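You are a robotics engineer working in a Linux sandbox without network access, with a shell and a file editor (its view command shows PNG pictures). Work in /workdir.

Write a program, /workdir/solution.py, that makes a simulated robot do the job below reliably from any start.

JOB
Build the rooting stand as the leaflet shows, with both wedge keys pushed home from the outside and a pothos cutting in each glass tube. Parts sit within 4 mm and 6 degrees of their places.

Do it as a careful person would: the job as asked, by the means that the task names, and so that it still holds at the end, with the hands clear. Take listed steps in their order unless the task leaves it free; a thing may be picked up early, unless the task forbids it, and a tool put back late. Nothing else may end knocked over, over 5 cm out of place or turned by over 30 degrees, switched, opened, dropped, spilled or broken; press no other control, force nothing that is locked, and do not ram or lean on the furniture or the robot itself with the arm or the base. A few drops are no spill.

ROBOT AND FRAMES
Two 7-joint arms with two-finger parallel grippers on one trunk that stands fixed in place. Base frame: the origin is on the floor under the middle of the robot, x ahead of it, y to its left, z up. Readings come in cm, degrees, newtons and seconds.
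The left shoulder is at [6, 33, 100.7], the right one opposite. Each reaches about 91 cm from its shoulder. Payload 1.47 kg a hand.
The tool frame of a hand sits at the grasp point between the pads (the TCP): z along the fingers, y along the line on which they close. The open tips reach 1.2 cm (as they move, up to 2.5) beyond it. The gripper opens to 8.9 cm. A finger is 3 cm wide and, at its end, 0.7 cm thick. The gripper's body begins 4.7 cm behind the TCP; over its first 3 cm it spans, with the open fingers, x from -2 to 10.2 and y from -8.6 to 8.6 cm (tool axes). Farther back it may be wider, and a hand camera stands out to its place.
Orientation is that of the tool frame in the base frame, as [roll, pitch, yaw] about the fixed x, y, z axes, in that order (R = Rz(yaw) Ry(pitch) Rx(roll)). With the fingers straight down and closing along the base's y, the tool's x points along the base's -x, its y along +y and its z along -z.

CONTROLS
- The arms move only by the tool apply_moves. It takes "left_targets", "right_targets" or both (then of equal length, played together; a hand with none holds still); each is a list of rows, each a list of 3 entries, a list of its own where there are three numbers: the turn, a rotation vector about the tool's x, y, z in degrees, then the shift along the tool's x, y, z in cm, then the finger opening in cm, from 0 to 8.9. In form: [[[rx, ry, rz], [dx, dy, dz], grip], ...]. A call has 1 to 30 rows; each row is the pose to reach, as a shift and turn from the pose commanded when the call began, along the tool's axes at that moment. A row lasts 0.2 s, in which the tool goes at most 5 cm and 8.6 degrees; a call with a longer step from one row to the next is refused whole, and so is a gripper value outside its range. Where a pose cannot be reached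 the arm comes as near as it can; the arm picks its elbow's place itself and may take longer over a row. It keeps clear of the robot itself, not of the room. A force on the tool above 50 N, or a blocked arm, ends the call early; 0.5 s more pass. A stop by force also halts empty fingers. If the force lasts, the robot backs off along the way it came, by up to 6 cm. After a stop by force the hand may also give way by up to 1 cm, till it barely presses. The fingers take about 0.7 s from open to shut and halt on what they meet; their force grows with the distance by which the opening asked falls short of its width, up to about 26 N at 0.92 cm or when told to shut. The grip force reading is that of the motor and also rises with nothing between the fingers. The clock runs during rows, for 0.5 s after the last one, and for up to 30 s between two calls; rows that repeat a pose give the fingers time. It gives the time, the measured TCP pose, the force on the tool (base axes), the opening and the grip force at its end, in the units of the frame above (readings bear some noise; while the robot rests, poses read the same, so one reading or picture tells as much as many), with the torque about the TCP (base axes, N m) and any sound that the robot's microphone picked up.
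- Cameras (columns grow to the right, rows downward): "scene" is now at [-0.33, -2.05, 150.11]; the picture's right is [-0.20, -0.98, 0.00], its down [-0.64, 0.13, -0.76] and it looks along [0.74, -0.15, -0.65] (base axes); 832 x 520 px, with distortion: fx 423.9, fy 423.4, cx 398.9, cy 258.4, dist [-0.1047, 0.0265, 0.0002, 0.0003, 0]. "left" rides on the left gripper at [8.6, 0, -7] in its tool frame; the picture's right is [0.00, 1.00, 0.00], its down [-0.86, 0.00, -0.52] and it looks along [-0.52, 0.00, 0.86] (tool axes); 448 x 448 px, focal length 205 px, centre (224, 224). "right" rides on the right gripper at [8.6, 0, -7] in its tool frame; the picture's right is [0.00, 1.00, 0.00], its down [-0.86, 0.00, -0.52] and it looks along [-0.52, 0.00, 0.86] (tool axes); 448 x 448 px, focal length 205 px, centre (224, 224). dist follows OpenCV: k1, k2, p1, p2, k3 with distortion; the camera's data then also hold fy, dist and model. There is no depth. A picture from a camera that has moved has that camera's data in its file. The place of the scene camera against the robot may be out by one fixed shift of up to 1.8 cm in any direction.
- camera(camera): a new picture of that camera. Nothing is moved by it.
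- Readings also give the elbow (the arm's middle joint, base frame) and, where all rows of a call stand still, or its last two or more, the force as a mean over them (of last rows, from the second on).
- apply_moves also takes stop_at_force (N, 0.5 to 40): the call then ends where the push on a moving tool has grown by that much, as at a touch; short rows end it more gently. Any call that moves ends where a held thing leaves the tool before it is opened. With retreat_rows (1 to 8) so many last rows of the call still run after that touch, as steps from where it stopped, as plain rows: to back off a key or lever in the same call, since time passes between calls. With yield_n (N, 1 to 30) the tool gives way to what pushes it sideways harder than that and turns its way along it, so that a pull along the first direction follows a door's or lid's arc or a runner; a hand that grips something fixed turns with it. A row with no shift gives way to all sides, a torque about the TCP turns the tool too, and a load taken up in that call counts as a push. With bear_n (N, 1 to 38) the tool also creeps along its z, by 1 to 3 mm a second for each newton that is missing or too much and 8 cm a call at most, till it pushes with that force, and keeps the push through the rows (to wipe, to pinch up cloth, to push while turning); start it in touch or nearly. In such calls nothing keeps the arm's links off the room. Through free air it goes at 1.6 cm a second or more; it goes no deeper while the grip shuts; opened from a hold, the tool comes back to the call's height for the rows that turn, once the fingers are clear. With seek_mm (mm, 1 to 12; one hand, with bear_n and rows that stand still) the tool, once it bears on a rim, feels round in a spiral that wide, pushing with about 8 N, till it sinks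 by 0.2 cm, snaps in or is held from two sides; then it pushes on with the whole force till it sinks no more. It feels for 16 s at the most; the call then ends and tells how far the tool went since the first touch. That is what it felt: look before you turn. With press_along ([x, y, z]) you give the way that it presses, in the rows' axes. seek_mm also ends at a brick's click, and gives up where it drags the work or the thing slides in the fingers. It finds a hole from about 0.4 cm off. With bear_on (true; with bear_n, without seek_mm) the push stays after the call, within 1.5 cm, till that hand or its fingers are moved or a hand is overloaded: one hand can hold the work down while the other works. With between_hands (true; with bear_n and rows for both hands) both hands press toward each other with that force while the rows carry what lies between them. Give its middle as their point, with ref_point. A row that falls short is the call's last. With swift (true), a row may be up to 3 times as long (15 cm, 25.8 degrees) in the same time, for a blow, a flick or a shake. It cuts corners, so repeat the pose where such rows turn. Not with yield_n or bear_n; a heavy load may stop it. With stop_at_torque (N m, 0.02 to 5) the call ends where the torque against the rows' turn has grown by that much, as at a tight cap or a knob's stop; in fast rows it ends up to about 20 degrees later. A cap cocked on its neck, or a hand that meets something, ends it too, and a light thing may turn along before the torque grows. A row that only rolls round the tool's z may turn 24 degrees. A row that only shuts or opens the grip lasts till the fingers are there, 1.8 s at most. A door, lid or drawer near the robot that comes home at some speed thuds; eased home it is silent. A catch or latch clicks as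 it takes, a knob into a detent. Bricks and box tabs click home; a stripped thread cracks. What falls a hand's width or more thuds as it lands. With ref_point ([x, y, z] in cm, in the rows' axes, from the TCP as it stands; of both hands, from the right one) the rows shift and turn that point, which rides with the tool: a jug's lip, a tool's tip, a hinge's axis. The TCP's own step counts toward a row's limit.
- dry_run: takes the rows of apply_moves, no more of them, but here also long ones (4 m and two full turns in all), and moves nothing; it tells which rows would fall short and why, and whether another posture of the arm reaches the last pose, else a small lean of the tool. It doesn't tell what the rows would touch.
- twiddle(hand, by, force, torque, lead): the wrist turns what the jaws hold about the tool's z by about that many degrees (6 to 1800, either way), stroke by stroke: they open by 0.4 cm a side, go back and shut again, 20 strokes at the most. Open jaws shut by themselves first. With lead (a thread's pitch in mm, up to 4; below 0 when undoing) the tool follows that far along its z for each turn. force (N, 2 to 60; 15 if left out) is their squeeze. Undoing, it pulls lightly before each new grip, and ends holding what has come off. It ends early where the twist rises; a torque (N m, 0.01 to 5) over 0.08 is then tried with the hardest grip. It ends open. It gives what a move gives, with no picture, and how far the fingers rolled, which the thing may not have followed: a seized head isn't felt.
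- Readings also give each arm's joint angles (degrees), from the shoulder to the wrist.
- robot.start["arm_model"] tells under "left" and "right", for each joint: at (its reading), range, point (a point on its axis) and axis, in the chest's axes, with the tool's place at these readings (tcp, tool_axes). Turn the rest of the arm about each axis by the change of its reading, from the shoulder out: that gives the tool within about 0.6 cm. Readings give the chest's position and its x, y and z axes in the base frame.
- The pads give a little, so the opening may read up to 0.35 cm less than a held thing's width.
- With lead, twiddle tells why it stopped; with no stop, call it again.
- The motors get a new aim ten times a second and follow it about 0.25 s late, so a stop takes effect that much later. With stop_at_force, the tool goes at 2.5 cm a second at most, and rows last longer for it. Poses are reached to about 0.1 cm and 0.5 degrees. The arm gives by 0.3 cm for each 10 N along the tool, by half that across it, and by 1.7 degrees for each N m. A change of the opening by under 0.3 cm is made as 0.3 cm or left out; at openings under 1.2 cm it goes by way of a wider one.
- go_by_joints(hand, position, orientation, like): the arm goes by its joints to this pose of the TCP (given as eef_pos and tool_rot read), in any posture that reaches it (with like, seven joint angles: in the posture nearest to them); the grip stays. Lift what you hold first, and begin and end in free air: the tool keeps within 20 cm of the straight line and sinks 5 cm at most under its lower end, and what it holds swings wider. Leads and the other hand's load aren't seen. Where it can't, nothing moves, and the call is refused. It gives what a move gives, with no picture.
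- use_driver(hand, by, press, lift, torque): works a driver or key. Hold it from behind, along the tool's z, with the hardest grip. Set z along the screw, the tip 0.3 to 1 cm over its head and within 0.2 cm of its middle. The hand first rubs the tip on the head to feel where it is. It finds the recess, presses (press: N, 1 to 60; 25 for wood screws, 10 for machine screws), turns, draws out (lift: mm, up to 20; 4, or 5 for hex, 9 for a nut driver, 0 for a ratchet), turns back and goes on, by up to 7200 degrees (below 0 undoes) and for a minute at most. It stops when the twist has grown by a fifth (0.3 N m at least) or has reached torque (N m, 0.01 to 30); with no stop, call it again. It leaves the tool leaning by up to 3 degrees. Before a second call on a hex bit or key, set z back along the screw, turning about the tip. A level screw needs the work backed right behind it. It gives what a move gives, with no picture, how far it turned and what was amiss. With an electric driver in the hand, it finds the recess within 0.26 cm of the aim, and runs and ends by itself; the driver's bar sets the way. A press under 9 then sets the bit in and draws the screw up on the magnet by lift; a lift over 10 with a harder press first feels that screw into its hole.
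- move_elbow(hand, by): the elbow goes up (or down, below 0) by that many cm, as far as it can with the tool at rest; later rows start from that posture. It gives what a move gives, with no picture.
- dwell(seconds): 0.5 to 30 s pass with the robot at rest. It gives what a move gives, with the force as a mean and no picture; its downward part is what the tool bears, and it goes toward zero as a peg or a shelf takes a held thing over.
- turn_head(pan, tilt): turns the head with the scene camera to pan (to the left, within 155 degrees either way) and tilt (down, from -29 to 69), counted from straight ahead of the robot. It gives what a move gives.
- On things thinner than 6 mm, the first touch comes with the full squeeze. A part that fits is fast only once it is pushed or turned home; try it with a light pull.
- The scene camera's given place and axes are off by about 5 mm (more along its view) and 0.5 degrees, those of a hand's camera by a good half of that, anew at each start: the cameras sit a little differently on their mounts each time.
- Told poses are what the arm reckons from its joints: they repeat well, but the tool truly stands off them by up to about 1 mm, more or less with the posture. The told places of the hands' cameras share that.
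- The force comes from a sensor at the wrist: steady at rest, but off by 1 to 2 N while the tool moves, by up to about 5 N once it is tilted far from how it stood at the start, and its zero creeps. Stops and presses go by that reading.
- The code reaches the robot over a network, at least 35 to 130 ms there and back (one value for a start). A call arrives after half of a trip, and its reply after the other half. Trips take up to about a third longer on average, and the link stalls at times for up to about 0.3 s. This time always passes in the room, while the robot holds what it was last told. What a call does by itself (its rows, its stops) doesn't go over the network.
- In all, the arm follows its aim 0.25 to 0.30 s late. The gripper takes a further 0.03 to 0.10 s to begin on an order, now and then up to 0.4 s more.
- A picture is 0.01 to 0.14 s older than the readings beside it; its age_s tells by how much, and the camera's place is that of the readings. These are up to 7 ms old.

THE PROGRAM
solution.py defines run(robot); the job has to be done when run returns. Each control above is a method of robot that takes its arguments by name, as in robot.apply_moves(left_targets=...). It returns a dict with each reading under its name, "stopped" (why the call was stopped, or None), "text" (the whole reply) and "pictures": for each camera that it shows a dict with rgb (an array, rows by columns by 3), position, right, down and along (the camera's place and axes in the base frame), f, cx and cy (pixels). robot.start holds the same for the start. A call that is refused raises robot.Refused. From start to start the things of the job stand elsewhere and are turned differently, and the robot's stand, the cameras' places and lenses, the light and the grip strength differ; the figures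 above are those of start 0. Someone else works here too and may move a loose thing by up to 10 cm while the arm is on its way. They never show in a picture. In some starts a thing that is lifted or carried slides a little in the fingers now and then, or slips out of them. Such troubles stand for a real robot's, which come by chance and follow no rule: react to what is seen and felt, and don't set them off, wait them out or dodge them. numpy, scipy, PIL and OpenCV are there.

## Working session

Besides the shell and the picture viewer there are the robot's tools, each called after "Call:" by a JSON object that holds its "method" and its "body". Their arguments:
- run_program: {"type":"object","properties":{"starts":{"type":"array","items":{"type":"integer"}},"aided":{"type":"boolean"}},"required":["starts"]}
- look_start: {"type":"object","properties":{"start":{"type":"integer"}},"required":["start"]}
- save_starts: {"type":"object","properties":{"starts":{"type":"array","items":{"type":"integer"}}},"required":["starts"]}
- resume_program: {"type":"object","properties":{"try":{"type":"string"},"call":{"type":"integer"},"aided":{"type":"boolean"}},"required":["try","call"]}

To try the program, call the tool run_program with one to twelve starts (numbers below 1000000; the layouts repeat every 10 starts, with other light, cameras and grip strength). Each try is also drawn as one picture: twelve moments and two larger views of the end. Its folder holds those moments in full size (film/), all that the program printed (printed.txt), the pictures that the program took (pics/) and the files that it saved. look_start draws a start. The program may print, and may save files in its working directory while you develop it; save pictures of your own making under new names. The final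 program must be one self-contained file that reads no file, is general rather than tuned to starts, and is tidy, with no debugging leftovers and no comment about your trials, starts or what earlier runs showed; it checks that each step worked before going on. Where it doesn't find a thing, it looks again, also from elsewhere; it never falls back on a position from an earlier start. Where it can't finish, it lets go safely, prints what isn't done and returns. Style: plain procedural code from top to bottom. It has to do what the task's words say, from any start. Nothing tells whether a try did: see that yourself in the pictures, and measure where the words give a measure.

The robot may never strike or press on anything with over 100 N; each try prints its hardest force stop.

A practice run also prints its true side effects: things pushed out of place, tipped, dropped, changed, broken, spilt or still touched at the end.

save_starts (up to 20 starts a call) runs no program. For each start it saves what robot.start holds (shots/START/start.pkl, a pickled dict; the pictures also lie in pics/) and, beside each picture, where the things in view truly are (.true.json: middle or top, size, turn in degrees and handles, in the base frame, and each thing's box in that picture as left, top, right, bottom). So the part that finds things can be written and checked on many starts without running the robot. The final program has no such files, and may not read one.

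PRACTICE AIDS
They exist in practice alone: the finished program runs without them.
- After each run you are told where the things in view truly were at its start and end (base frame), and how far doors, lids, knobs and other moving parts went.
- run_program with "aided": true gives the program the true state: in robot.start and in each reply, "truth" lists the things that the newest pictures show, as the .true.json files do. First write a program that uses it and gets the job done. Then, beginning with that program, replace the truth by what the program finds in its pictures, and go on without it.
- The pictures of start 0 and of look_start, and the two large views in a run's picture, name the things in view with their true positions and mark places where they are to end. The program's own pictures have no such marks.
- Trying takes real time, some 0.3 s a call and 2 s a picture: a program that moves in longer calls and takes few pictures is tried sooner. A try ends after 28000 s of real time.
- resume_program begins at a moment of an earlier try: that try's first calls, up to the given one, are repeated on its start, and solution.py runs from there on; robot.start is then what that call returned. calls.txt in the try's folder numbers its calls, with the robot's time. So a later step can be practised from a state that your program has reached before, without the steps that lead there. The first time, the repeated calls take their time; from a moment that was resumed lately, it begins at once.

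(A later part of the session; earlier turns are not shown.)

```bash
cd /workdir && cat src/d_motion.py src/e_find.py
```

```text
# ---------------------------------------------------------------- arms

SHOULDER = {"left": np.array([6.0, 33.0, 100.7]), "right": np.array([6.0, -33.0, 100.7])}
ARM = 64.0      # from the shoulder to the wrist, with a little in reserve
CAMERA_BOXES = [((6.5, -2.5, -11.5), (11.5, 2.5, -5.5)), ((3.0, -1.5, -17.0), (11.5, 1.5, -9.0))]


def arm_chain(hand, angles):
    """The tool's pose, and a point on each joint's axis, for seven joint angles."""
    model, chest = S["robot"].start["arm_model"][hand], np.array(S["robot"].start["chest position"])
    T, points = frame(chest), []
    for point, axis, angle, at in zip(model["point"], model["axis"], angles, model["at"]):
        points.append(apply(T, point))
        R = turn(unit(axis) * (angle - at))
        T = T @ frame(point - R @ point, R)
    return T @ frame(model["tcp"], np.array(model["tool_axes"]).T), np.array(points)


def stretch(hand, T):
    """How far the wrist has to be from the shoulder at least, for a pose of the tool."""
    shoulder = apply(inverse(T), SHOULDER[hand])
    return float(np.hypot(np.hypot(shoulder[0], shoulder[1]) - 7.6, shoulder[2] + 24.7))


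def posture(hand, T):
    """Joint angles for a pose, with the elbow up and the joints well inside their ranges."""
    limits = np.array(S["robot"].start["arm_model"][hand]["range"])

    def misfit(q):
        reached, points = arm_chain(hand, q)
        error = inverse(T) @ reached
        return np.r_[error[:3, 3], 20 * cv2.Rodrigues(error[:3, :3])[0].ravel(),
                     0.002 * q[2], 0.001 * q[4], 0.0005 * q[6], 0.004 * (132 - points[3, 2])]

    trials = [least_squares(misfit, [10, 20, 0, 100, j5, 30, j7], bounds=(limits[:, 0] + 8, limits[:, 1] - 8),
                            max_nfev=40) for j5, j7 in ((0, 0), (50, -80), (-50, 80))]
    return [float(q) for q in min(trials, key=lambda trial: trial.cost).x]


def force(hand):
    return np.array(S["last"][hand + "_ft_force"])


def torque(hand):
    return np.array(S["last"][hand + "_ft_torque"])


def note(hand, reply, aim):
    """Keeps the readings, and the pose that the arm was last told, which its next rows count from."""
    S["last"] = reply
    error = inverse(tool_pose(hand)) @ aim
    slack = 0.3 + 0.03 * np.linalg.norm(force(hand))
    reached = np.linalg.norm(error[:3, 3]) < slack and np.linalg.norm(turn_of(error[:3, :3])) < 5 * slack
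    S["aim"][hand] = aim if reached and not reply["stopped"] else tool_pose(hand)
    return reply["stopped"] or ("fell short" if np.linalg.norm(error[:3, 3]) > 0.9 else None)


def azimuth_of(T):
    return wrap(heading(T[:3, 1]) + 90)


def between(a, b, step):
    """Poses on the straight way from one pose to another, close enough for rows. The hand swings by way of the front."""
    swing = azimuth_of(b) - azimuth_of(a)
    swing = wrap(swing) if abs(swing) > 300 else swing
    shift, spin = b[:3, 3] - a[:3, 3], turn_of(a[:3, :3].T @ turn(-swing * UP) @ b[:3, :3])
    count = int(max(1, np.ceil(np.linalg.norm(shift) / step), np.ceil((np.linalg.norm(spin) + abs(swing)) / 7)))
    return [frame(a[:3, 3] + shift * t, turn(swing * t * UP) @ a[:3, :3] @ turn(spin * t))
            for t in np.arange(1, count + 1) / count]


def move(hand, *goals, step=2.5, **options):
    """Takes the tool through the poses on straight lines. Gives the reason if it was stopped."""
    path = [T for a, b in zip((S["aim"][hand],) + goals, goals) for T in between(a, b, step)]
    for first in range(0, len(path), 30):
        part = path[first:first + 30]
        steps = [inverse(S["aim"][hand]) @ T for T in part]
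        rows = [[turn_of(T[:3, :3]).tolist(), T[:3, 3].tolist(), S["grip"][hand]] for T in steps]
        stopped = note(hand, S["robot"].apply_moves(**{hand + "_targets": rows}, **options), part[-1])
        if stopped:
            return stopped
    return None


def travel(hand, goal):
    """Goes to a pose in free air by the joints, which also brings the arm into a good posture."""
    try:
        reply = S["robot"].go_by_joints(hand=hand, position=goal[:3, 3].tolist(), like=posture(hand, goal),
                                        orientation=Rotation.from_matrix(goal[:3, :3]).as_euler("xyz", True).tolist())
    except S["robot"].Refused:
        return move(hand, goal)
    return note(hand, reply, goal)


def grip(hand, width):
    S["grip"][hand] = float(np.clip(width, 0, FULL_OPEN))
    rows = [[[0, 0, 0], [0, 0, 0], S["grip"][hand]]]
    note(hand, S["robot"].apply_moves(**{hand + "_targets": rows}), S["aim"][hand])
    return opening(hand)


def viewpoint(hand, target, distance, azimuth, tilt=31.0):
    """The tool pose at which the hand's camera looks at a point from a distance."""
    R, camera = tool_axes(azimuth, tilt), S["camera"][hand]
    return frame(np.asarray(target, float) - R @ (camera[:3, 3] + distance * camera[:3, 2]), R)


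# ---------------------------------------------------------------- keeping clear

def cloud(*left_out):
    """Points on all the things that stand on the table."""
    return np.vstack([[(0, 0, -100.0)]] + [apply(t["T"], t["shape"]["points"]) for t in THINGS.values()
                                           if t["hand"] is None and t["name"] not in left_out])


def box_gap(points, low, high):
    return float(np.linalg.norm(np.maximum(np.maximum(low - points, points - high), 0), axis=1).min())


def hand_gap(T, width, points):
    """How near the hand comes to the points. The finger tips, which are placed exactly, count as a little smaller."""
    local = apply(inverse(T), points)
    local = np.vstack([local[np.linalg.norm(local - (0, 0, -10), axis=1) < 25], (99, 0, 0)])
    gaps = [box_gap(local, np.array(low), np.array(high)) for low, high in hand_boxes(width) + CAMERA_BOXES]
    corners = [apply(T, (x, y, z))[2] - S["table"] for x, z in ((-6.5, -9.5), (11.5, -5.5), (-5, -32)) for y in (-3, 3)]
    return min(gaps + corners)


def load_gap(T, name, points):
    """How near a held thing comes to the points, for a pose of the tool."""
    form = THINGS[name]["shape"]
    return box_gap(apply(inverse(T @ THINGS[name]["T"]), points), form["low"], form["high"])


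def ceiling():
    return cloud()[:, 2].max()


def go(hand, goal):
    """Takes the empty hand up, over everything, and down to a pose."""
    now, level = S["aim"][hand], max(ceiling(), S["table"] + 15) + 9
    points, width = cloud(), opening(hand)
    if np.linalg.norm(now[:3, 3] - goal[:3, 3]) < 12 and angle_between(now[:3, 0], goal[:3, 0]) < 35:
        if min(hand_gap(T, width, points) for T in between(now, goal, 1.5)) > 1.0:
            return move(hand, goal)
    if now[2, 3] < level - 1:
        move(hand, raised(hand, now, level))
    over = raised(hand, goal, level)
    return travel(hand, over) or (over is not goal and move(hand, goal)) or None


def raised(hand, T, level):
    """A pose brought up to a level, and drawn in towards the shoulder as far as the arm's reach needs."""
    if T[2, 3] > level - 1:
        return T
    T = shifted(T, UP * (level - T[2, 3]))
    inwards = unit((SHOULDER[hand] - T[:3, 3]) * (1, 1, 0))
    return shifted(T, inwards * 1.1 * max(0, stretch(hand, T) - ARM + 0.5))


def begin(robot):
    S.clear()
    THINGS.clear()
    S.update(robot=robot, last=robot.start, table=74.0, mount={h: np.zeros(6) for h in HANDS}, camera={})
    S["aim"] = {h: tool_pose(h) for h in HANDS}
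    S["grip"] = {h: min(opening(h), FULL_OPEN) for h in HANDS}
    for hand in HANDS:
        shot = robot.start["pictures"][hand]
        u, _, v = np.linalg.svd(np.c_[shot["right"], shot["down"], shot["along"]])
        S["camera"][hand] = inverse(tool_pose(hand)) @ frame(shot["position"], u @ v)


# ---------------------------------------------------------------- finding the things

LOOKOUTS = {"left": [((58, 28), 32, 0), ((63, 6), 33, -15), ((68, 26), 31, 35)],
            "right": [((57, -30), 34, 0), ((66, -20), 34, 15), ((62, -2), 33, 65)]}
SEEN_BY = {"base": "left", "wide rail": "left", "long rail": "left", "block": "left",
           "tube holder": "right", "cutting holder": "right", "key 1": "left", "key 2": "left"}
RESTING = np.array([0.3, 0.3, 0.06, 0.03, 0.03, 1.5])       # slack of a thing on the table whose place is known
SEATED = np.array([0.05, 0.05, 0.04, 0.4, 0.4, 1.0])        # and of a part that sits in another


def other(hand):
    return HANDS[hand == "left"]


def held_by(hand):
    return next((name for name, thing in THINGS.items() if thing["hand"] == hand), None)


def park(hand):
    """Takes a hand, with what it may hold, to its own side."""
    place = np.array([47, 36 * np.sign(SHOULDER[hand][1]), S["table"] + 29])
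    if held_by(hand):
        carry(held_by(hand), frame(place, S["aim"][hand][:3, :3]) @ THINGS[held_by(hand)]["T"])
    else:
        go(hand, frame(place, tool_axes(0, 31)))


def make_room(hand):
    """Gets the other hand out of the way."""
    x, y = S["aim"][other(hand)][:2, 3]
    if x > 58 or y * np.sign(SHOULDER[hand][1]) > -27:
        park(other(hand))


def overview(hand, aside=0.0):
    """Pictures of the hand's half of the table from above."""
    make_room(hand)
    grip(hand, FULL_OPEN)
    views = []
    for (x, y), distance, azimuth in LOOKOUTS[hand]:
        go(hand, viewpoint(hand, (x - aside, y + aside, S["table"] + 1), distance, azimuth + 4 * aside))
        views.append(picture(hand))
    return views


def roots():
    return [name for name, thing in THINGS.items() if thing["on"] is None and thing["hand"] is None]


def enter(name):
    """Enters a thing that is still to be found, with what it holds."""
    nowhere = flat(0, 0, -100, 0 if "holder" in name else 90)
    add(name, nowhere)
    contents = {"block": ("upright", (-2.8, 2.8), 0.3), "tube holder": ("tube", RACK_HOLES, 0.6),
                "cutting holder": ("cutting", RACK_HOLES, 7.4)}
    if name in contents:
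        kind, places, z = contents[name]
        for k, x in enumerate(places):
            add(f"{kind} {k + 1}", nowhere @ flat(x, 0, z, 0), name)


def survey():
    """Finds all the things, the height of the table and the cameras' places on the hands."""
    for hand in HANDS:
        move(hand, raised(hand, S["aim"][hand], S["table"] + 29))
    park("left")
    views = {hand: overview(hand) for hand in HANDS[::-1]}
    for name, hand in SEEN_BY.items():
        taken = roots()
        enter(name)
        if not search(views[hand], name, taken):
            find_again(name)
    close = []
    for azimuth, tilt in ((-70, 31), (10, 55)):
        go("left", viewpoint("left", apply(pose("base"), (0, 0, 1)) - (3, 0, 0), 24, azimuth, tilt))
        close.append(picture("left"))
    afloat = RESTING + (0, 0, 0.5, 0, 0, 0)
    fit(views["left"] + views["right"] + close, {name: afloat for name in roots()}, mounts=True)
    S["table"] = float(np.mean([pose(name)[2, 3] for name in ("base", "wide rail", "long rail")]))
    for name in roots():
        put(name, flat(*pose(name)[:2, 3], S["table"], heading(pose(name)[:3, 0])))
    fit(views["left"] + views["right"] + close, {name: RESTING for name in roots()}, mounts=True)
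    S["bare"] = cover(views["left"] + views["right"] + close, 0).min(0).filled(1) < 0.5
    S["bare"] |= np.any([footprint(name, GRID, 1.0) for name in roots()], 0)
    S["bare"] = cv2.medianBlur(np.uint8(S["bare"]), 7) > 0


def find_again(name):
    """Searches the table for a thing that is not where it was, from one set of places after another."""
    first = SEEN_BY.get(name, "left")
    for hand, aside in ((first, 0), (other(first), 0), (first, 4), (other(first), 4)):
        if not held_by(hand) and search(overview(hand, aside), name, [n for n in roots() if n != name]):
            return
    raise Trouble(f"the {name} was not found")


def root(name):
    return root(THINGS[name]["on"]) if THINGS[name]["on"] else name


def grounded(name, T):
    """A pose of a thing, raised or lowered till it rests on the table."""
    return shifted(T, (S["table"] - apply(T, THINGS[name]["shape"]["points"])[:, 2].min()) * UP)


def still_there(name, views):
    """Tells whether a thing shows where it was or close by, and makes its pose more exact."""
    bottom = root(name)
    before, trials = grounded(bottom, pose(bottom)), []
    for reach, count in ((0, 1), (0.6, 6), (1.3, 10)):
        for angle in np.arange(count) * 360 / count:
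            put(bottom, shifted(before, reach * turn(angle * UP)[:, 0]))
            fit(views, {bottom: RESTING}, (4, 3, 2, 1.5))
            trials.append((match(bottom) - 0.06 * (reach > 0), pose(bottom)))
        score, T = max(trials, key=lambda trial: trial[0])
        if score > 0.68:
            break
    put(bottom, T if score > 0.5 else before)
    fit(views, {bottom: 0 * RESTING}, (1.5,))
    dbg('   there?', name, '%.2f %.2f' % (score, match(name)), THINGS[name]['count'], len(trials), (T[:3, 3] - before[:3, 3]).round(2), '%.2f' % wrap(heading(T[:3, 0]) - heading(before[:3, 0])))  # DEBUG
    return score > 0.5
```

```bash
cd /workdir && cat src/f_handle.py
```

```text
# ---------------------------------------------------------------- taking and carrying

def fingers_at(point, azimuth, tilt, width, edge=-1.5):
    """The tool pose that has a point of the fingers' end at a place: their lower corner, or another by its x."""
    R = tool_axes(azimuth, tilt)
    return frame(np.asarray(point, float) - R @ (edge, 0, tip_reach(width)), R)


def option(hand, T, width, gape, cost, squeeze=0.0, back=7.0):
    """A way to take a thing: its width between the fingers, their opening before, and what they are told to shut to."""
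    return dict(hand=hand, T=T, width=width, gape=gape, cost=cost, squeeze=squeeze, back=back)


def drawn_back(T, by):
    return T @ frame((0, 0, -by))


def best_option(name, options, goals=()):
    """The way to take a thing that keeps the hand clear and within reach, there and at the thing's later poses."""
    points, best, chosen = cloud(name), -np.inf, None
    for way in sorted(options, key=lambda way: way["cost"]):
        if 1.2 - way["cost"] <= best:
            break
        later = [goal @ inverse(pose(name)) @ way["T"] for goal in goals]
        poses = [way["T"], drawn_back(way["T"], 3), drawn_back(way["T"], way["back"])] + later
        lifted = shifted(way["T"], max(T[2, 3] - way["T"][2, 3] + 2 for T in later + poses[:1]) * UP)
        over = max(stretch(way["hand"], T) for T in poses + [lifted]) - ARM
        if over < 0.6 and all(abs(azimuth_of(T)) < 135 for T in poses):
            gap = min(hand_gap(T, way["gape"], points) for T in poses)
            worth = min(gap, 1.2) - way["cost"] - max(0, over + 1) / 2
            if gap > 0.05 and worth > best:
                best, chosen = worth, way
    if chosen: dbg('   option', name, chosen['hand'], 'az %.0f tilt %.0f worth %.2f cost %.2f' % (azimuth_of(chosen['T']), np.degrees(np.arcsin(chosen['T'][2, 0])), best, chosen['cost']))  # DEBUG
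    return chosen


def approach(name, options, goals=lambda: ()):
    """Brings the open fingers round a thing, looking on the way whether it is still there."""
    for _ in range(5):
        way = best_option(name, options(name), goals())
        if way is None:
            raise Trouble(f"the {name} cannot be reached")
        hand, hold = way["hand"], inverse(pose(name)) @ way["T"]
        make_room(hand)
        go(hand, drawn_back(way["T"], way["back"]))
        if not still_there(name, [picture(hand)]):
            find_again(root(name))
            continue
        grip(hand, way["gape"])
        T = pose(name) @ hold
        if not (move(hand, drawn_back(T, 3)) or move(hand, T, stop_at_force=5)) and still_there(name, [picture(hand)]):
            if np.linalg.norm((pose(name) @ hold - tool_pose(hand))[:3, 3]) < 0.4:
                return way, hold
        move(hand, drawn_back(T, way["back"]))
    raise Trouble(f"the fingers could not be brought to the {name}")


def take(name, options, goals=lambda: (), rise=2.5):
    """Grips a thing, lifts it and sees that it has come along."""
    if THINGS[name]["hand"]:
        return
    way, hold = approach(name, options, goals)
    hand, thing = way["hand"], THINGS[name]
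    error = inverse(pose(name) @ hold) @ tool_pose(hand)
    if abs(grip(hand, way["squeeze"]) - way["width"] + 0.05) > 0.3:
        grip(hand, way["gape"])
        move(hand, drawn_back(S["aim"][hand], way["back"]))
        raise Trouble(f"the {name} is not between the fingers")
    error = frame(error[:3, 3] * (1, 0, 1), turn(turn_of(error[:3, :3]) * (0, 1, 0)))
    thing.update(origin=(thing["on"], pose(name)), hand=hand, on=None, T=inverse(hold @ error), way=way,
                 pivot=apply(hold, (-0.5, 0, tip_reach(way["width"]) - 1)))
    bring(name, shifted(pose(name), rise * UP), step=1.0)
    measure_held(name, [picture(hand)])
    on, origin = thing["origin"]
    if pose(name)[2, 3] < origin[2, 3] + rise - 0.45:
        bring(name, shifted(origin, -0.1 * UP), step=0.15, stop_at_force=2.5)
        let_go(name, on)
        put(name, origin)
        raise Trouble(f"the {name} slid in the fingers and was put back")


def tool_for(name, goal):
    return goal @ inverse(THINGS[name]["T"])


def bring(name, *goals, **options):
    """Moves a held thing through poses of its own. Gives the reason if it was stopped."""
    thing = THINGS[name]
    stopped = move(thing["hand"], *[tool_for(name, goal) for goal in goals], **options)
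    if opening(thing["hand"]) < thing["way"]["width"] - 0.45 or "left the tool" in (stopped or ""):
        let_go(name)
        thing["lost"] = True
        raise Trouble(f"the {name} slipped out of the fingers")
    return stopped


def carry(name, goal):
    """Takes the held thing to a pose, at the least height that clears everything."""
    hand, points = THINGS[name]["hand"], cloud()
    start = S["aim"][hand] @ THINGS[name]["T"]
    for level in np.arange(max(start[2, 3], goal[2, 3]), S["table"] + 30, 1.0):
        a, b = (shifted(T, (level - T[2, 3]) * UP) for T in (start, goal))
        path = between(tool_for(name, a), tool_for(name, b), 1.5)[1:-1]
        if all(hand_gap(T, opening(hand), points) > 0.9 and load_gap(T, name, points) > 1.3 for T in path):
            break
    if bring(name, a, b, goal, step=2.0):
        raise Trouble(f"the {name} could not be carried to its place")


def measure_held(name, views):
    """Finds how a held thing lies between the fingers: it may have slid down along the pads or turned on them."""
    thing, trials = THINGS[name], []
    before, across = thing["T"], abs(thing["T"][1, :3]) > 0.7
    down = -tool_pose(thing["hand"])[2, :3]
    for slide, swing in [(0, 0.15)] + [(slide, 2.0) for slide in np.arange(0, 3.1, 0.5)]:
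        thing["T"] = shifted(before, slide * down)
        fit(views, {name: np.r_[np.where(across, 0.06, 0.2), np.where(across, swing, 0.15)]}, (4, 3, 2, 1.5))
        trials.append((match(name) - (0.05 + 3 / (thing["count"] + 5)) * (swing > 1) - 0.02 * (slide > 0), thing["T"]))
    score, thing["T"] = max(trials, key=lambda trial: trial[0])
    d = inverse(before) @ thing["T"]; dbg('   held', name, _f([t[0] for t in trials]), thing['count'], _f(apply(d, thing['pivot']) - thing['pivot']), _f(turn_of(d[:3, :3])))  # DEBUG
    return score


def let_go(name, on=None):
    """Opens the fingers and draws them back the way they came."""
    thing = THINGS[name]
    hand, way = thing["hand"], thing["way"]
    thing.update(T=pose(name), hand=None, on=on, pivot=(0, 0, 0))
    grip(hand, way["gape"])
    move(hand, drawn_back(S["aim"][hand], way["back"]), step=1.5)
    return hand


def set_down(name, goal):
    """Carries the held thing to a place on the table and leaves it there."""
    hand = THINGS[name]["hand"]
    carry(name, shifted(goal, 2.0 * UP))
    measure_held(name, [picture(hand)])
    bring(name, shifted(goal, 0.6 * UP))
    bring(name, shifted(goal, -0.1 * UP), step=0.15, stop_at_force=2.5)
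    let_go(name)
    put(name, flat(*pose(name)[:2, 3], S["table"], heading(pose(name)[:3, 0])))
    if not still_there(name, [picture(hand)]):
        find_again(name)


# ---------------------------------------------------------------- ways to take the parts

def rail_by_middle(name):
    T, width = pose(name), 2 * THINGS[name]["shape"]["high"][1]
    options = []
    for hand, towards in (("left", -90), ("right", 90)):
        azimuth = along(T, towards)
        for tilt, off in product((10, 15, 20, 25, 30), (0, 1, 2)):
            point = T[:3, 3] + 0.2 * UP - turn(azimuth * UP)[:, 0] * (off + np.interp(tilt, (10, 30), (1.3, 0.4)))
            options.append(option(hand, fingers_at(point, azimuth, tilt, width), width, width + 0.7,
                                  0.15 * off + 0.01 * tilt + 0.2 * (hand == "right")))
    return options


def rail_by_end(name):
    """One finger goes into the slot and the other onto the end face, for a rail that lies far out."""
    T, end = pose(name), THINGS[name]["shape"]["high"][0]
    width, options = end - SLOT - 0.65, []
    azimuth = along(T, -90) + 90
    for (hand, side), (tilt, depth) in product(zip(HANDS, (1, -1)), ((45, 1.05), (37, 1.0), (30, 0.95), (22, 0.8))):
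        middle = depth / np.tan(np.radians(2 * tilt))
        point = apply(flat(*T[:3, 3], azimuth), (-middle, side * (end - width / 2), RAIL - depth))
        options.append(option(hand, fingers_at(point, azimuth, tilt, width), width, width + 0.6,
                              1.1 - depth + 0.3 * (hand == "right")))
    return options


def upright_by_top(name):
    T = pose(name)
    point, azimuth = apply(T, (0, 0, UPRIGHT_TOP - 4.5)), along(T, -90) + 90
    return [option("left", fingers_at(point, azimuth, tilt, 1.2, 0.0), 1.2, 3.0, 0.01 * tilt, back=8.5)
            for tilt in range(10, 60, 5)]


def key_by_head(name, hands=HANDS):
    """The fingers lean from the head's side and leave the tongue free; the camera may be over either end."""
    T, options = pose(name), []
    for hand, lean, side in product(hands, (0, 7, 14, 21), (1, -1)):
        point = apply(T, (0.7, 0, 0.3 + 3 * np.sin(np.radians(lean))))
        grasp = fingers_at(point, heading(-side * T[:3, 0]), side * lean, 1.2, 1.5 * side)
        options.append(option(hand, grasp, 1.2, 2.6, 0.01 * lean + 0.15 * (side < 0)))
    return options


def round_by_side(name, z, width, squeeze, tilts):
    """The fingers' lower corner is beside the axis, at a height on the thing."""
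    point, azimuth = apply(pose(name), (0, 0, z)), along(pose(name), 0)
    return [option("right", fingers_at(point, azimuth, tilt, width), width, width + 0.8, 0.01 * abs(tilt - tilts[0]), squeeze)
            for tilt in tilts]


# ---------------------------------------------------------------- making room

def free_place(name, near, pull, yaws=range(-102, -77, 3)):
    """The roomiest pose for a thing on the table in front of the base, drawn towards a point; or None."""
    taken = np.any([footprint(n, GRID, 0.1) for n in roots() if n != name], 0)
    to_things, to_edge = (cv2.distanceTransform(np.uint8(m), cv2.DIST_L2, 5) / 4 for m in (~taken, S["bare"]))
    half, (best, place) = THINGS[name]["shape"]["high"][:2], (-np.inf, None)
    for yaw in yaws:
        local = KERNEL @ turn((0, 0, yaw))[:2, :2]
        body, fingers = (abs(local) < half).all(-1), (abs(local + (0.5, 0)) < half + (0.5, 1.35)).all(-1)
        room = np.minimum(cv2.erode(to_things, np.uint8(fingers)), cv2.erode(to_edge, np.uint8(body), borderValue=0))
        merit = np.minimum(room, 2.0) - pull * np.linalg.norm(GRID - near, axis=-1)
        merit[(room < 0.35) | (GRID[..., 0] > min(pose("base")[0, 3], 68))] = -np.inf
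        cell = np.unravel_index(merit.argmax(), merit.shape)
        if merit[cell] > best:
            best, place = merit[cell], flat(*GRID[cell], S["table"], yaw)
    return place


def turned_like(name, place):
    """A rail's place, turned end for end if that is nearer to how it lies."""
    return flat(*place[:3, 3], along(place, heading(pose(name)[:3, 0])))


def moves_for_long_rail():
    """The fewest moves of things on the table that end with the long rail in front of the base."""
    y = pose("base")[1, 3]
    back, front, last = ("wide rail", (100, y), 2.0), ("wide rail", (0, y), 2.0), ("long rail", (54, y + 2), 0.03)
    keys = [(f"key {k}", (54, 42), 0.3) for k in (1, 2)]
    before = {name: pose(name) for name in roots()}
    for plan in ([last], [back, last], [front, last], keys + [last], keys + [back, last], keys + [front, last]):
        moves = []
        for name, near, pull in plan:
            place = free_place(name, near, pull)
            if place is not None:
                moves.append((name, turned_like(name, place)))
                put(*moves[-1])
        for name, T in before.items():
            put(name, T)
        if len(moves) == len(plan):
            return moves
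    raise Trouble("there is no room to bring the long rail within reach")
```

```bash
cd /workdir && cat src/g_job.py src/z_debug.py
```

```text
# ---------------------------------------------------------------- fitting the parts

FOOT = BASE_TOP - TENON     # the height of an upright's foot over the base's
DECK = FOOT + LONG_STEP + RAIL
TUBE_FOOT = 0.8
TAPS = [(0, 0), (0, 1), (0, -1), (1, 0), (-1, 0), (1, 1), (-1, -1), (1, -1), (-1, 1)]


def seat(name, x, z, yaw=0):
    """A part's pose in the stand, turned end for end if that is nearer to how it is now."""
    T = pose("base") @ flat(x, 0, z, yaw)
    return T if T[:3, 0] @ pose(name)[:3, 0] > 0 else T @ flat(0, 0, 0, 180)


def present(name, place):
    """Carries the held part to a place by the stand, and looks at both from there."""
    for _ in range(3):
        carry(name, place())
        views = [picture(THINGS[name]["hand"])]
        if still_there("base", views):
            measure_held(name, views)
            return
        find_again("base")
    raise Trouble("the stand does not show where it should")


def insert(name, goal, entries, spread=0.08, push=5.0, short=0.0):
    """Lowers the held part into its seat. Where it lands on the rim of an opening, it tries a little to the side."""
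    for height in entries:
        for tap in TAPS:
            aside = shifted(goal, spread * np.r_[tap, 0])
            bring(name, shifted(aside, (height + 0.4) * UP), step=0.4, stop_at_force=4)
            bring(name, shifted(aside, (height - 0.55) * UP), step=0.12, stop_at_force=2.5)
            dbg('      tap', name, height, tap, _f(pose(name)[:3, 3] - goal[:3, 3]), _f(turn_of(pose(name)[:3, :3] @ goal[:3, :3].T)))  # DEBUG
            if pose(name)[2, 3] < goal[2, 3] + height - 0.35:
                goal = aside
                break
        else:
            raise Trouble(f"the {name} does not go in")
    bring(name, shifted(goal, (short + 0.5) * UP), step=0.4, stop_at_force=push)
    bring(name, shifted(goal, (short or -0.6) * UP), step=0.1, stop_at_force=push)
    dbg('      end', name, _f(pose(name)[:3, 3] - goal[:3, 3]), _f(turn_of(pose(name)[:3, :3] @ goal[:3, :3].T)))  # DEBUG
    if pose(name)[2, 3] > goal[2, 3] + short + 0.45:
        raise Trouble(f"the {name} does not go all the way in")


def leave(name, goal, on="base"):
    hand = let_go(name, on)
    put(name, goal)
    views = [picture(hand)]
    still_there(name, views)


def shift_aside(name, place):
    options = {"wide": rail_by_middle, "long": rail_by_end, "key": key_by_head}[name.split()[0]]
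    take(name, options, lambda: [place])
    set_down(name, place)


def fit_upright(name, x):
    take(name, upright_by_top, lambda: [seat(name, x, FOOT + h) for h in (0, 3)])
    present(name, lambda: seat(name, x, FOOT + TENON + 1.3))
    insert(name, seat(name, x, FOOT), [TENON])
    leave(name, seat(name, x, FOOT))


def fit_rail(name, step):
    over = FOOT + UPRIGHT_TOP + 1.0
    take(name, rail_by_middle, lambda: [seat(name, 0, z) for z in (FOOT + step, over)])
    present(name, lambda: shifted(seat(name, 0, over), (-5, 0, 0)))
    bring(name, seat(name, 0, over))
    insert(name, seat(name, 0, FOOT + step), [z - step for z in (UPRIGHT_TOP, LONG_STEP) if z > step])
    leave(name, seat(name, 0, FOOT + step))


def upright_at(side):
    return max(("upright 1", "upright 2"), key=lambda name: side * pose(name)[1, 3])


def key_seat(side, out=0.0, up=0.0):
    """A key's pose in the upright on one side, drawn out and raised by so much."""
    hole = apply(pose(upright_at(side)), (0, 0, LONG_STEP + RAIL))
    return frame(hole, pose("base")[:3, :3]) @ flat(side * (0.6 - KEY_HEAD + out), 0, up, 90 - 90 * side)


def look_at_upright(side, views):
    if not still_there("base", views):
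        raise Trouble("the stand does not show where it should")
    fit(views, {upright_at(side): SEATED})


def start_key(name, side):
    """Lays the key on the long rail, outside the upright, and slides its tongue halfway into the hole."""
    hand = HANDS[side < 0]
    options, goals = lambda name: key_by_head(name, [hand]), lambda: [key_seat(side), key_seat(side, 4.5, 1.2)]
    if not THINGS[name]["hand"] and best_option(name, options(name), goals()) is None:
        yaw = heading(key_seat(side)[:3, 0])
        shift_aside(name, free_place(name, pose("base")[:2, 3] - (14, 0), 0.3, [yaw]))
    take(name, options, goals)
    present(name, lambda: key_seat(side, 4.5, 1.2))
    bring(name, key_seat(side, 2.9, 1.2), key_seat(side, 2.9, 0.7))
    look_at_upright(side, [picture(hand)])
    bring(name, key_seat(side, 2.9, -0.5), step=0.08, stop_at_force=1.5)
    up = (inverse(key_seat(side)) @ pose(name))[2, 3] + 0.1
    dbg('      touch', name, _f((inverse(key_seat(side)) @ pose(name))[:3, 3]))  # DEBUG
    bring(name, key_seat(side, 2.9, up + 0.3), key_seat(side, 2.9, up), step=0.3)
    bring(name, key_seat(side, 1.1, up), step=0.15, stop_at_force=2)
    dbg('      end', name, _f((inverse(key_seat(side)) @ pose(name))[:3, 3]))  # DEBUG
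    let_go(name, "base")


def key_gap(name, side, views):
    """How far the key's head stands off its upright."""
    trials = []
    for out in np.arange(0, 3.0, 0.4):
        put(name, key_seat(side, out))
        fit(views, {name: np.array([0.3, 0.08, 0.02, 0.1, 0.1, 2.0])})
        trials.append((match(name), pose(name)))
    score, T = max(trials, key=lambda trial: trial[0])
    put(name, T)
    dbg('      gap', name, _f([t[0] for t in trials]), THINGS[name]['count'], _f((inverse(key_seat(side)) @ T)[:3, 3]))  # DEBUG
    if score < FOUND:
        raise Trouble(f"the {name} does not show on the rail")
    return max(0.0, (inverse(key_seat(side)) @ T)[0, 3])


def press_key(name, side):
    """Pinches the key's head and the upright together, which drives the wedge home without pushing the stand."""
    hand, home = HANDS[side < 0], 1.2 + 2 - KEY_HEAD

    def pinch():
        point = apply(key_seat(side), (2 - home / 2, -0.75 * side, 0.85))
        return fingers_at(point, along(pose("base"), -90) + 90, 15, home)

    make_room(hand)
    go(hand, drawn_back(pinch(), 5))
    grip(hand, 6.0)
    views = [picture(hand)]
    look_at_upright(side, views)
    out = key_gap(name, side, views)
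    grip(hand, home + 2 * out + 0.8)
    move(hand, pinch(), stop_at_force=4)
    grip(hand, home + out + 0.3)
    width = grip(hand, 0)
    grip(hand, width + 0.9)
    move(hand, drawn_back(S["aim"][hand], 5))
    views = [picture(hand)]
    look_at_upright(side, views)
    if key_gap(name, side, views) > 0.3 or abs(width - home) > 0.2:
        raise Trouble(f"the {name} is not home")


def fit_tube(name, x):
    options = lambda name: round_by_side(name, TUBE_TOP - 2.0, 2.66, 1.8, (50, 55, 60, 65, 45, 40))
    take(name, options, lambda: [seat(name, x, z, 90) for z in (DECK + 1.5, 2.4)], rise=3.4)
    present(name, lambda: seat(name, x, DECK + 1.2, 90))
    goal = seat(name, x, TUBE_FOOT, 90)
    corner = apply(tool_for(name, goal), (-1.5, 0, tip_reach(2.66)))[2] - pose("base")[2, 3] - DECK
    short = max(0.0, (0.8 if abs(x) > 5 else 0.25) - corner)
    insert(name, goal, [z - TUBE_FOOT - 0.5 for z in (DECK, FOOT + WIDE_STEP + RAIL)], short=short)
    leave(name, goal)


def fit_cutting(name, x):
    top = TUBE_FOOT + TUBE_TOP
    options = lambda name: round_by_side(name, 0.15, 3.2, 2.5, (55, 60, 65, 50, 45))
    take(name, options, lambda: [seat(name, x, z, 90) for z in (top + STEM + 1.5, top)], rise=STEM + 1)
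    present(name, lambda: seat(name, x, top + STEM + 1.2, 90))
    insert(name, seat(name, x, top, 90), [STEM, PLUG], spread=0.15, push=2.5)
    leave(name, seat(name, x, top, 90))


def recover(name):
    """Finds a part that has slipped out of the fingers."""
    thing = THINGS[name]
    if thing.get("lost"):
        thing["on"], thing["T"] = thing["origin"]
        if thing["on"] is None:
            find_again(name)
        thing["lost"] = False


def attempt(step, name, *arguments):
    for _ in range(5):
        try:
            recover(name)
            return step(name, *arguments)
        except Trouble as trouble:
            print(trouble)
            dbg('TROUBLE', trouble)  # DEBUG
    raise Trouble(f"the {name} is not in its place")


def run(robot):
    begin(robot)
    survey()
    for name, place in moves_for_long_rail():
        attempt(shift_aside, name, place)
    for name, x in zip(sorted(("upright 1", "upright 2"), key=lambda name: pose(name)[1, 3]), (-SLOT, SLOT)):
        attempt(fit_upright, name, x)
    attempt(fit_rail, "wide rail", WIDE_STEP)
    attempt(fit_rail, "long rail", LONG_STEP)
    rest(robot)


def rest(robot):
    for name, side in zip(sorted(("key 1", "key 2"), key=lambda name: pose(name)[1, 0]), (-1, 1)):
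        attempt(start_key, name, side)
        attempt(press_key, name, side)
    rest2(robot)


def rest2(robot):
    for kind, step in (("tube", fit_tube), ("cutting", fit_cutting)):
        for name, x in zip(sorted((f"{kind} {k}" for k in (1, 2, 3, 4)), key=lambda name: pose(name)[0, 3]), HOLES[::-1]):
            attempt(step, name, x)
    for azimuth, tilt in ((0, 75), (30, 45)):
        go("right", viewpoint("right", apply(pose("base"), (0, 0, 13)), 24, azimuth, tilt))
        picture("right")
    park("right")


# ---- DEBUG ONLY
import pickle, traceback
LOG = []
_DBG = open('dbg.txt', 'w')
def dbg(*a): print(*a, file=_DBG, flush=True)
_picture, _move, _travel, _grip = picture, move, travel, grip
def _now(): return '%6.1f' % S['last']['time']
class _Spy:
    def __init__(self, robot): self._r = robot; self.n = 0; self.reply = None
    def __getattr__(self, k):
        a = getattr(self._r, k)
        if k in ('start', 'Refused') or not callable(a): return a
        def call(*p, **kw):
            self.n += 1; self.reply = a(*p, **kw); return self.reply
        return call
def _tag(): return '#%d %s' % (S['robot'].n, _now())
def picture(camera):
    v = _picture(camera); reply = S['robot'].reply
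    LOG.append(dict(name='%03d' % len(LOG), cam=camera, pic=reply['pictures'][camera], truth=reply.get('truth'), read={k: x for k, x in S['last'].items() if k not in ('pictures', 'truth')},
                    things={n: {k: x for k, x in t.items() if k != 'shape'} for n, t in THINGS.items()}, mount={c: m.copy() for c, m in S['mount'].items()}, camera=S['camera'], table=S['table'], call=S['robot'].n,
                    state=__import__("copy").deepcopy({k: x for k, x in S.items() if k not in ("robot", "last")})))
    v['name'] = LOG[-1]['name']
    dbg(_tag(), 'pic', camera, LOG[-1]['name'])
    return v
def _sound():
    return [l for l in S['last']['text'].split('\n') if not l.startswith(('time', 'left_', 'right_', 'chest', 'head', 'truth', 'left joints', 'right joints')) and 'joints allow' not in l and l.strip()] or ''
def _f(a, n=2): return '[' + ' '.join(('%.*f' % (n, x)) for x in a) + ']'
def _report(kind, hand, goal, r):
    e = tool_pose(hand); L = S['last']
    dbg(_tag(), kind, hand[0], _f(goal[:3, 3]), 'e', _f(e[:3, 3] - goal[:3, 3]), _f(turn_of(e[:3, :3] @ goal[:3, :3].T), 1), 'F', _f(L[hand + '_ft_force'], 1), _f(L[hand + '_ft_torque']), 'w', L[hand + '_grip_width'], _f(L[hand + '_joint angles'], 0) if kind == 'travel' or r else '', 'elb', int(L[hand + '_elbow'][2]), r or '', _sound() if not r else '')
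    return r
def move(hand, *goals, **k): return _report('move', hand, goals[-1], _move(hand, *goals, **k))
def travel(hand, goal): return _report('travel', hand, goal, _travel(hand, goal))
def grip(hand, width):
    r = _grip(hand, width); dbg(_tag(), 'grip', hand[0], round(width, 2), '->', r, S['last'][hand + '_finger_force'], _f(S['last'][hand + '_ft_force'], 1), _sound()); return r
_run = run
def run(robot):
    np.set_printoptions(suppress=True, linewidth=200)
    try: _run(_Spy(robot))
    except BaseException: dbg(traceback.format_exc()); print(traceback.format_exc()[-600:])
    finally: pickle.dump(LOG, open('log.pkl', 'wb'))
def resume(robot, run, k):
    l = pickle.load(open(f'/workdir/runs/{run}/log.pkl', 'rb'))[k]
    S.clear(); THINGS.clear(); S.update(l['state']); S.update(robot=robot, last=robot.start, mount=l['mount'])
    if 'arm_model' not in robot.start: robot.start.update({k: v for k, v in pickle.load(open('/workdir/shots/0/start.pkl', 'rb')).items() if k not in robot.start})
    for k2, v in l['read'].items(): robot.start.setdefault(k2, v)
    S['aim'] = {h: tool_pose(h) for h in HANDS}; S['grip'] = dict(S['grip'])
    for n, t in l['things'].items(): add(n, t['T']).update(t)
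```

View /workdir/start0/pics/000_scene.png

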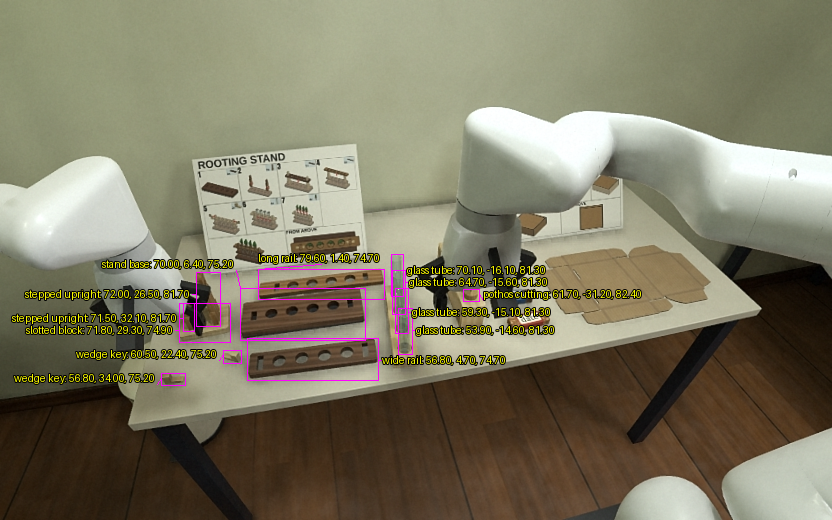

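```bash
cd /workdir && ls runs | tail -20 && cat dev/dev0.py dev/see.py dev/r.py && nproc
```

```text
005_start22
006_start21
006_start22
006_start23
006_start24
006_start25
006_start26
006_start28
006_start29
007_start31
008_start31
009_start32
010_start32
011_start32
012_start32
013_start40
013_start41
013_start43
013_start44
013_start45
import pickle, sys, time
def dbg(*a): pass
for f in ('a_base','b_shapes','c_vision','d_motion','e_find','f_handle'):
    exec(open(f'/workdir/src/{f}.py').read())
HAND_CAMERA = frame((8.65, 0, -7.0), turn((0, -31.1, 0)) @ turn((0, 0, 90)))
def reset():
    THINGS.clear(); S.update(mount={c:np.zeros(6) for c in HANDS},camera={c:HAND_CAMERA for c in HANDS},table=74.0)
reset()
np.set_printoptions(suppress=True,linewidth=170,precision=2)
def load(run): return pickle.load(open(f'/workdir/runs/{run}/log.pkl','rb'))
def view_of(l):
    S['last']=l['read']; shot=l['pic']
    return dict(hand=l['cam'], image=shot["rgb"].astype(np.float32), f=shot["f"], wobble=np.zeros(6), centre=np.array([shot["cx"], shot["cy"]]) - 0.5,
                tool={h: tool_pose(h) for h in HANDS}, width={h: opening(h) for h in HANDS}, name=l['name'], truth=l.get('truth'))
def views_of(run,names=None,cam=None):
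    return [view_of(l) for l in load(run) if l['cam']!='scene' and (names is None or l['name'] in names) and (cam is None or l['cam']==cam)]
def restore(l):
    """State as it was when picture l was taken."""
    THINGS.clear()
    for n,t in l['things'].items(): add(n,t['T']).update({k:x for k,x in t.items() if k!='shape'})
    S['mount']={c:m.copy() for c,m in l['mount'].items()}; S['camera']=l.get('camera',S['camera']); S['table']=l.get('table',74.)
    return view_of(l)
def draw(view,names=None,scale=2):
    im=cv2.resize(view['image'].astype(np.uint8)[:,:,::-1],None,fx=scale,fy=scale,interpolation=cv2.INTER_CUBIC)
    for n in names or THINGS:
        t=THINGS[n]; p,w,tr=visible_edges(view,t)
        if len(p)==0: continue
        l,px,nn,sl=edge_geometry(view,t,p,w)
        o,c=nearest_edges(view,px,nn,1.5)
        for q,oo,cc in zip(px,o,c):
            cv2.circle(im,tuple(np.round(((q+.5)*scale-.5)*16).astype(int)),12,(0,255,0) if abs(oo)<.7 and cc>2 else (0,0,255),-1,cv2.LINE_AA,4)
    cv2.putText(im,view.get('name',''),(4,16),0,.5,(0,255,255),1)
    return im
def tile(ims,cols,out='/workdir/view/m.png'):
    ims=list(ims)
    while len(ims)%cols: ims.append(ims[0]*0)
    cv2.imwrite(out,np.vstack([np.hstack(ims[k:k+cols]) for k in range(0,len(ims),cols)]))
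def show(n):
    t=THINGS[n]; T=t['T']; return '%s p %s yaw %.2f lean %s match %.2f n %d'%(n,T[:3,3].round(2),heading(T[:3,0]),np.degrees(T[:2,2]).round(2),t['match'],t['count'])
def truth_of(run):
    out={}
    for l in load(run):
        for t in l['truth'] or []: out[(t['name'],tuple(t['centre']))]=t
    return list(out.values())
TRUE={'base':'stand base','wide rail':'wide rail','long rail':'long rail','block':'slotted block','tube holder':'tube holder','cutting holder':'cutting holder','key':'wedge key','upright':'stepped upright','tube':'glass tube','cutting':'pothos cutting'}
def error(n,truth):
    T=THINGS[n]['T']; kind=n.rstrip(' 1234')
    c=[t for t in truth if t['name']==TRUE[kind]]
    t=min(c,key=lambda t:np.linalg.norm(np.array(t['centre'][:2])-T[:2,3]))
    yaw=t['yaw']+(90 if 'holder' in n else 0)
    return np.r_[T[:2,3]-t['centre'][:2],T[2,3]-t['foot_top_z'][0],wrap(heading(T[:3,0])-yaw,360 if kind=='key' else 180)]
def make(name):
    far=flat(0,0,-100,0); add(name,far)
    if name=='block':
        for k in (1,2): add(f'upright {k}',far@flat((k-1.5)*5.6,0,.3,0),name)
    if name=='tube holder':
        for k,x in enumerate(RACK_HOLES): add(f'tube {k+1}',far@flat(x,0,.6,0),name)
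    if name=='cutting holder':
        for k,x in enumerate(RACK_HOLES): add(f'cutting {k+1}',far@flat(x,0,7.4,0),name)
def goodness(V,names):
    s=n=0
    for v in V:
        for nm in names:
            t=THINGS[nm]; p,w,tr=visible_edges(v,t)
            if len(p)<3: continue
            l,px,nn,sl=edge_geometry(v,t,p,w); o,c=nearest_edges(v,px,nn,1.5)
            s+=(np.exp(-(o/.6)**2)*np.clip((c-1.5)/4,0,1)).sum(); n+=len(p)
    return s/n
# usage: see.py run scale cols pic[:x0,y0,x1,y1][r] ...   (r = raw, no overlay); state is that of the next picture where there is one
exec(open('/workdir/dev/dev0.py').read())
L=load(sys.argv[1]); sc=float(sys.argv[2]); ims=[]
for a in sys.argv[4:]:
    raw=a.endswith('r'); a=a.rstrip('r'); k,*c=a.split(':'); v=restore(L[int(k)])
    if raw: THINGS.clear()
    im=draw(v,scale=sc)
    x0,y0,x1,y1=[int(int(q)*sc) for q in (c[0].split(',') if c else (0,0,448,390))]
    im=im[y0:y1,x0:x1].copy(); cv2.putText(im,k,(4,16),0,.5,(0,255,255),1); ims.append(im)
H=max(i.shape[0] for i in ims);W=max(i.shape[1] for i in ims)
tile([np.pad(i,((0,H-i.shape[0]),(0,W-i.shape[1]),(0,0))) for i in ims],int(sys.argv[3]))
def run(robot):
    resume(robot, '010_start32', 37)
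    rest(robot)
2
```

```bash
cd /workdir && ls runs/013_start41 && cat runs/013_start41/printed.txt | head -20; grep -n "wide rail" runs/013_start41/dbg.txt | head -40
```

```text
calls.txt
dbg.txt
film
film.png
log.pkl
pics
printed.txt
solution.py
the wide rail does not go all the way in
the key 1 cannot be reached
the key 1 cannot be reached
the key 1 cannot be reached
the key 1 cannot be reached
the key 1 cannot be reached
Traceback (most recent call last):
  File "solution.py", line 1302, in run
    try: _run(_Spy(robot))
         ~~~~^^^^^^^^^^^^^
  File "solution.py", line 1244, in run
    rest(robot)
    ~~~~^^^^^^^
  File "solution.py", line 1249, in rest
    attempt(start_key, name, side)
    ~~~~~~~^^^^^^^^^^^^^^^^^^^^^^^
  File "solution.py", line 1232, in attempt
    raise Trouble(f"the {name} is not in its place")
<run_path>.Trouble: the key 1 is not in its place

112:   option wide rail left az -86 tilt 15 worth 1.05 cost 0.15
117:   there? wide rail 0.91 0.92 252 1 [ 0.06 -0.11  0.06] -0.05
122:   there? wide rail 0.93 0.92 218 1 [0.01 0.09 0.02] 0.06
126:   held wide rail [0.95 0.88 0.86 0.22 0.22 0.15 0.13 0.18] 266 [-0.02 -0.04 -0.02] [-0.03 0.06 0.06]
130:   held wide rail [0.93 0.86 0.84 0.16 0.23 0.15 0.10 0.12] 265 [-0.00 0.00 0.00] [-0.01 0.02 -0.01]
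134:      tap wide rail 9.88 (0, 0) [-0.01 -0.04 9.31] [-0.06 0.04 0.16]
137:      tap wide rail 5.58 (0, 0) [-0.00 -0.04 5.02] [-0.06 0.04 0.16]
140:      end wide rail [0.02 0.01 0.47] [-0.06 -0.06 0.19]
141:TROUBLE the wide rail does not go all the way in
145:   held wide rail [0.95 0.89 0.87 0.87 0.26 0.23 0.20 0.13] 254 [-0.01 -0.00 -0.40] [0.00 0.00 -0.13]
149:      tap wide rail 9.88 (0, 0) [0.02 -0.04 9.30] [-0.06 0.04 -0.47]
152:      tap wide rail 5.58 (0, 0) [0.00 -0.08 5.02] [-0.06 0.04 -0.37]
155:      end wide rail [0.01 -0.06 0.34] [-0.07 -0.06 -0.35]
159:   there? wide rail 0.85 0.88 229 1 [-0.02 -0.02  0.05] -0.10
```

```bash
cd /workdir && for s in 40 41 43 44 45; do echo == $s; grep -E "tap upright|end upright" runs/013_start$s/dbg.txt | cut -c1-120; done
```

```text
== 40
      tap upright 1 1.5 (0, 0) [-0.12 -0.03 1.27] [-0.12 0.29 0.10]
      tap upright 1 1.5 (0, 1) [0.14 0.06 1.54] [-0.13 -0.21 0.20]
      tap upright 1 1.5 (0, -1) [-0.09 -0.01 1.27] [0.40 -0.02 -0.34]
      tap upright 1 1.5 (1, 0) [0.21 -0.06 1.54] [-0.29 -0.51 0.07]
      tap upright 1 1.5 (-1, 0) [-0.22 0.02 0.93] [0.26 0.48 0.13]
      end upright 1 [-0.12 0.03 0.02] [0.26 0.48 0.13]
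      tap upright 2 1.5 (0, 0) [0.04 -0.02 0.95] [-0.10 -0.02 -0.13]
      end upright 2 [0.07 -0.02 -0.05] [-0.10 -0.12 -0.13]
== 41
      tap upright 1 1.5 (0, 0) [-0.01 -0.05 0.95] [-0.07 0.09 0.03]
      end upright 1 [0.07 -0.08 -0.07] [-0.15 -0.00 0.07]
      tap upright 2 1.5 (0, 0) [-0.03 -0.04 0.94] [-0.00 0.02 0.30]
      end upright 2 [-0.00 -0.03 -0.04] [-0.01 -0.08 0.30]
== 43
      tap upright 1 1.5 (0, 0) [0.03 -0.01 1.28] [-0.15 0.01 -0.11]
      tap upright 1 1.5 (0, 1) [0.01 0.06 1.24] [0.08 -0.00 0.18]
      tap upright 1 1.5 (0, -1) [-0.03 -0.11 1.24] [0.00 0.00 0.12]
      tap upright 1 1.5 (1, 0) [0.07 0.09 1.33] [0.09 0.10 0.08]
      tap upright 1 1.5 (-1, 0) [-0.07 -0.03 0.95] [0.09 0.10 -0.32]
      end upright 1 [0.02 -0.09 -0.08] [0.08 -0.00 -0.32]
      tap upright 2 1.5 (0, 0) [0.02 0.01 0.95] [0.15 0.01 0.09]
      end upright 2 [-0.01 0.02 -0.13] [0.15 0.01 0.09]
== 44
      tap upright 1 1.5 (0, 0) [0.01 -0.01 1.01] [0.12 -0.14 -0.11]
      end upright 1 [0.02 0.02 -0.24] [-0.02 -0.02 0.06]
      tap upright 2 1.5 (0, 0) [-0.01 -0.01 0.98] [-0.16 0.14 -0.01]
      end upright 2 [0.03 0.01 -0.04] [-0.16 0.14 -0.01]
== 45
      tap upright 1 1.5 (0, 0) [0.02 -0.01 0.95] [-0.12 -0.02 0.20]
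      end upright 1 [0.04 -0.04 -0.09] [-0.19 -0.12 0.14]
      tap upright 2 1.5 (0, 0) [-0.01 -0.01 0.93] [-0.11 -0.03 0.06]
      end upright 2 [-0.01 -0.03 -0.08] [-0.21 -0.03 0.04]
```

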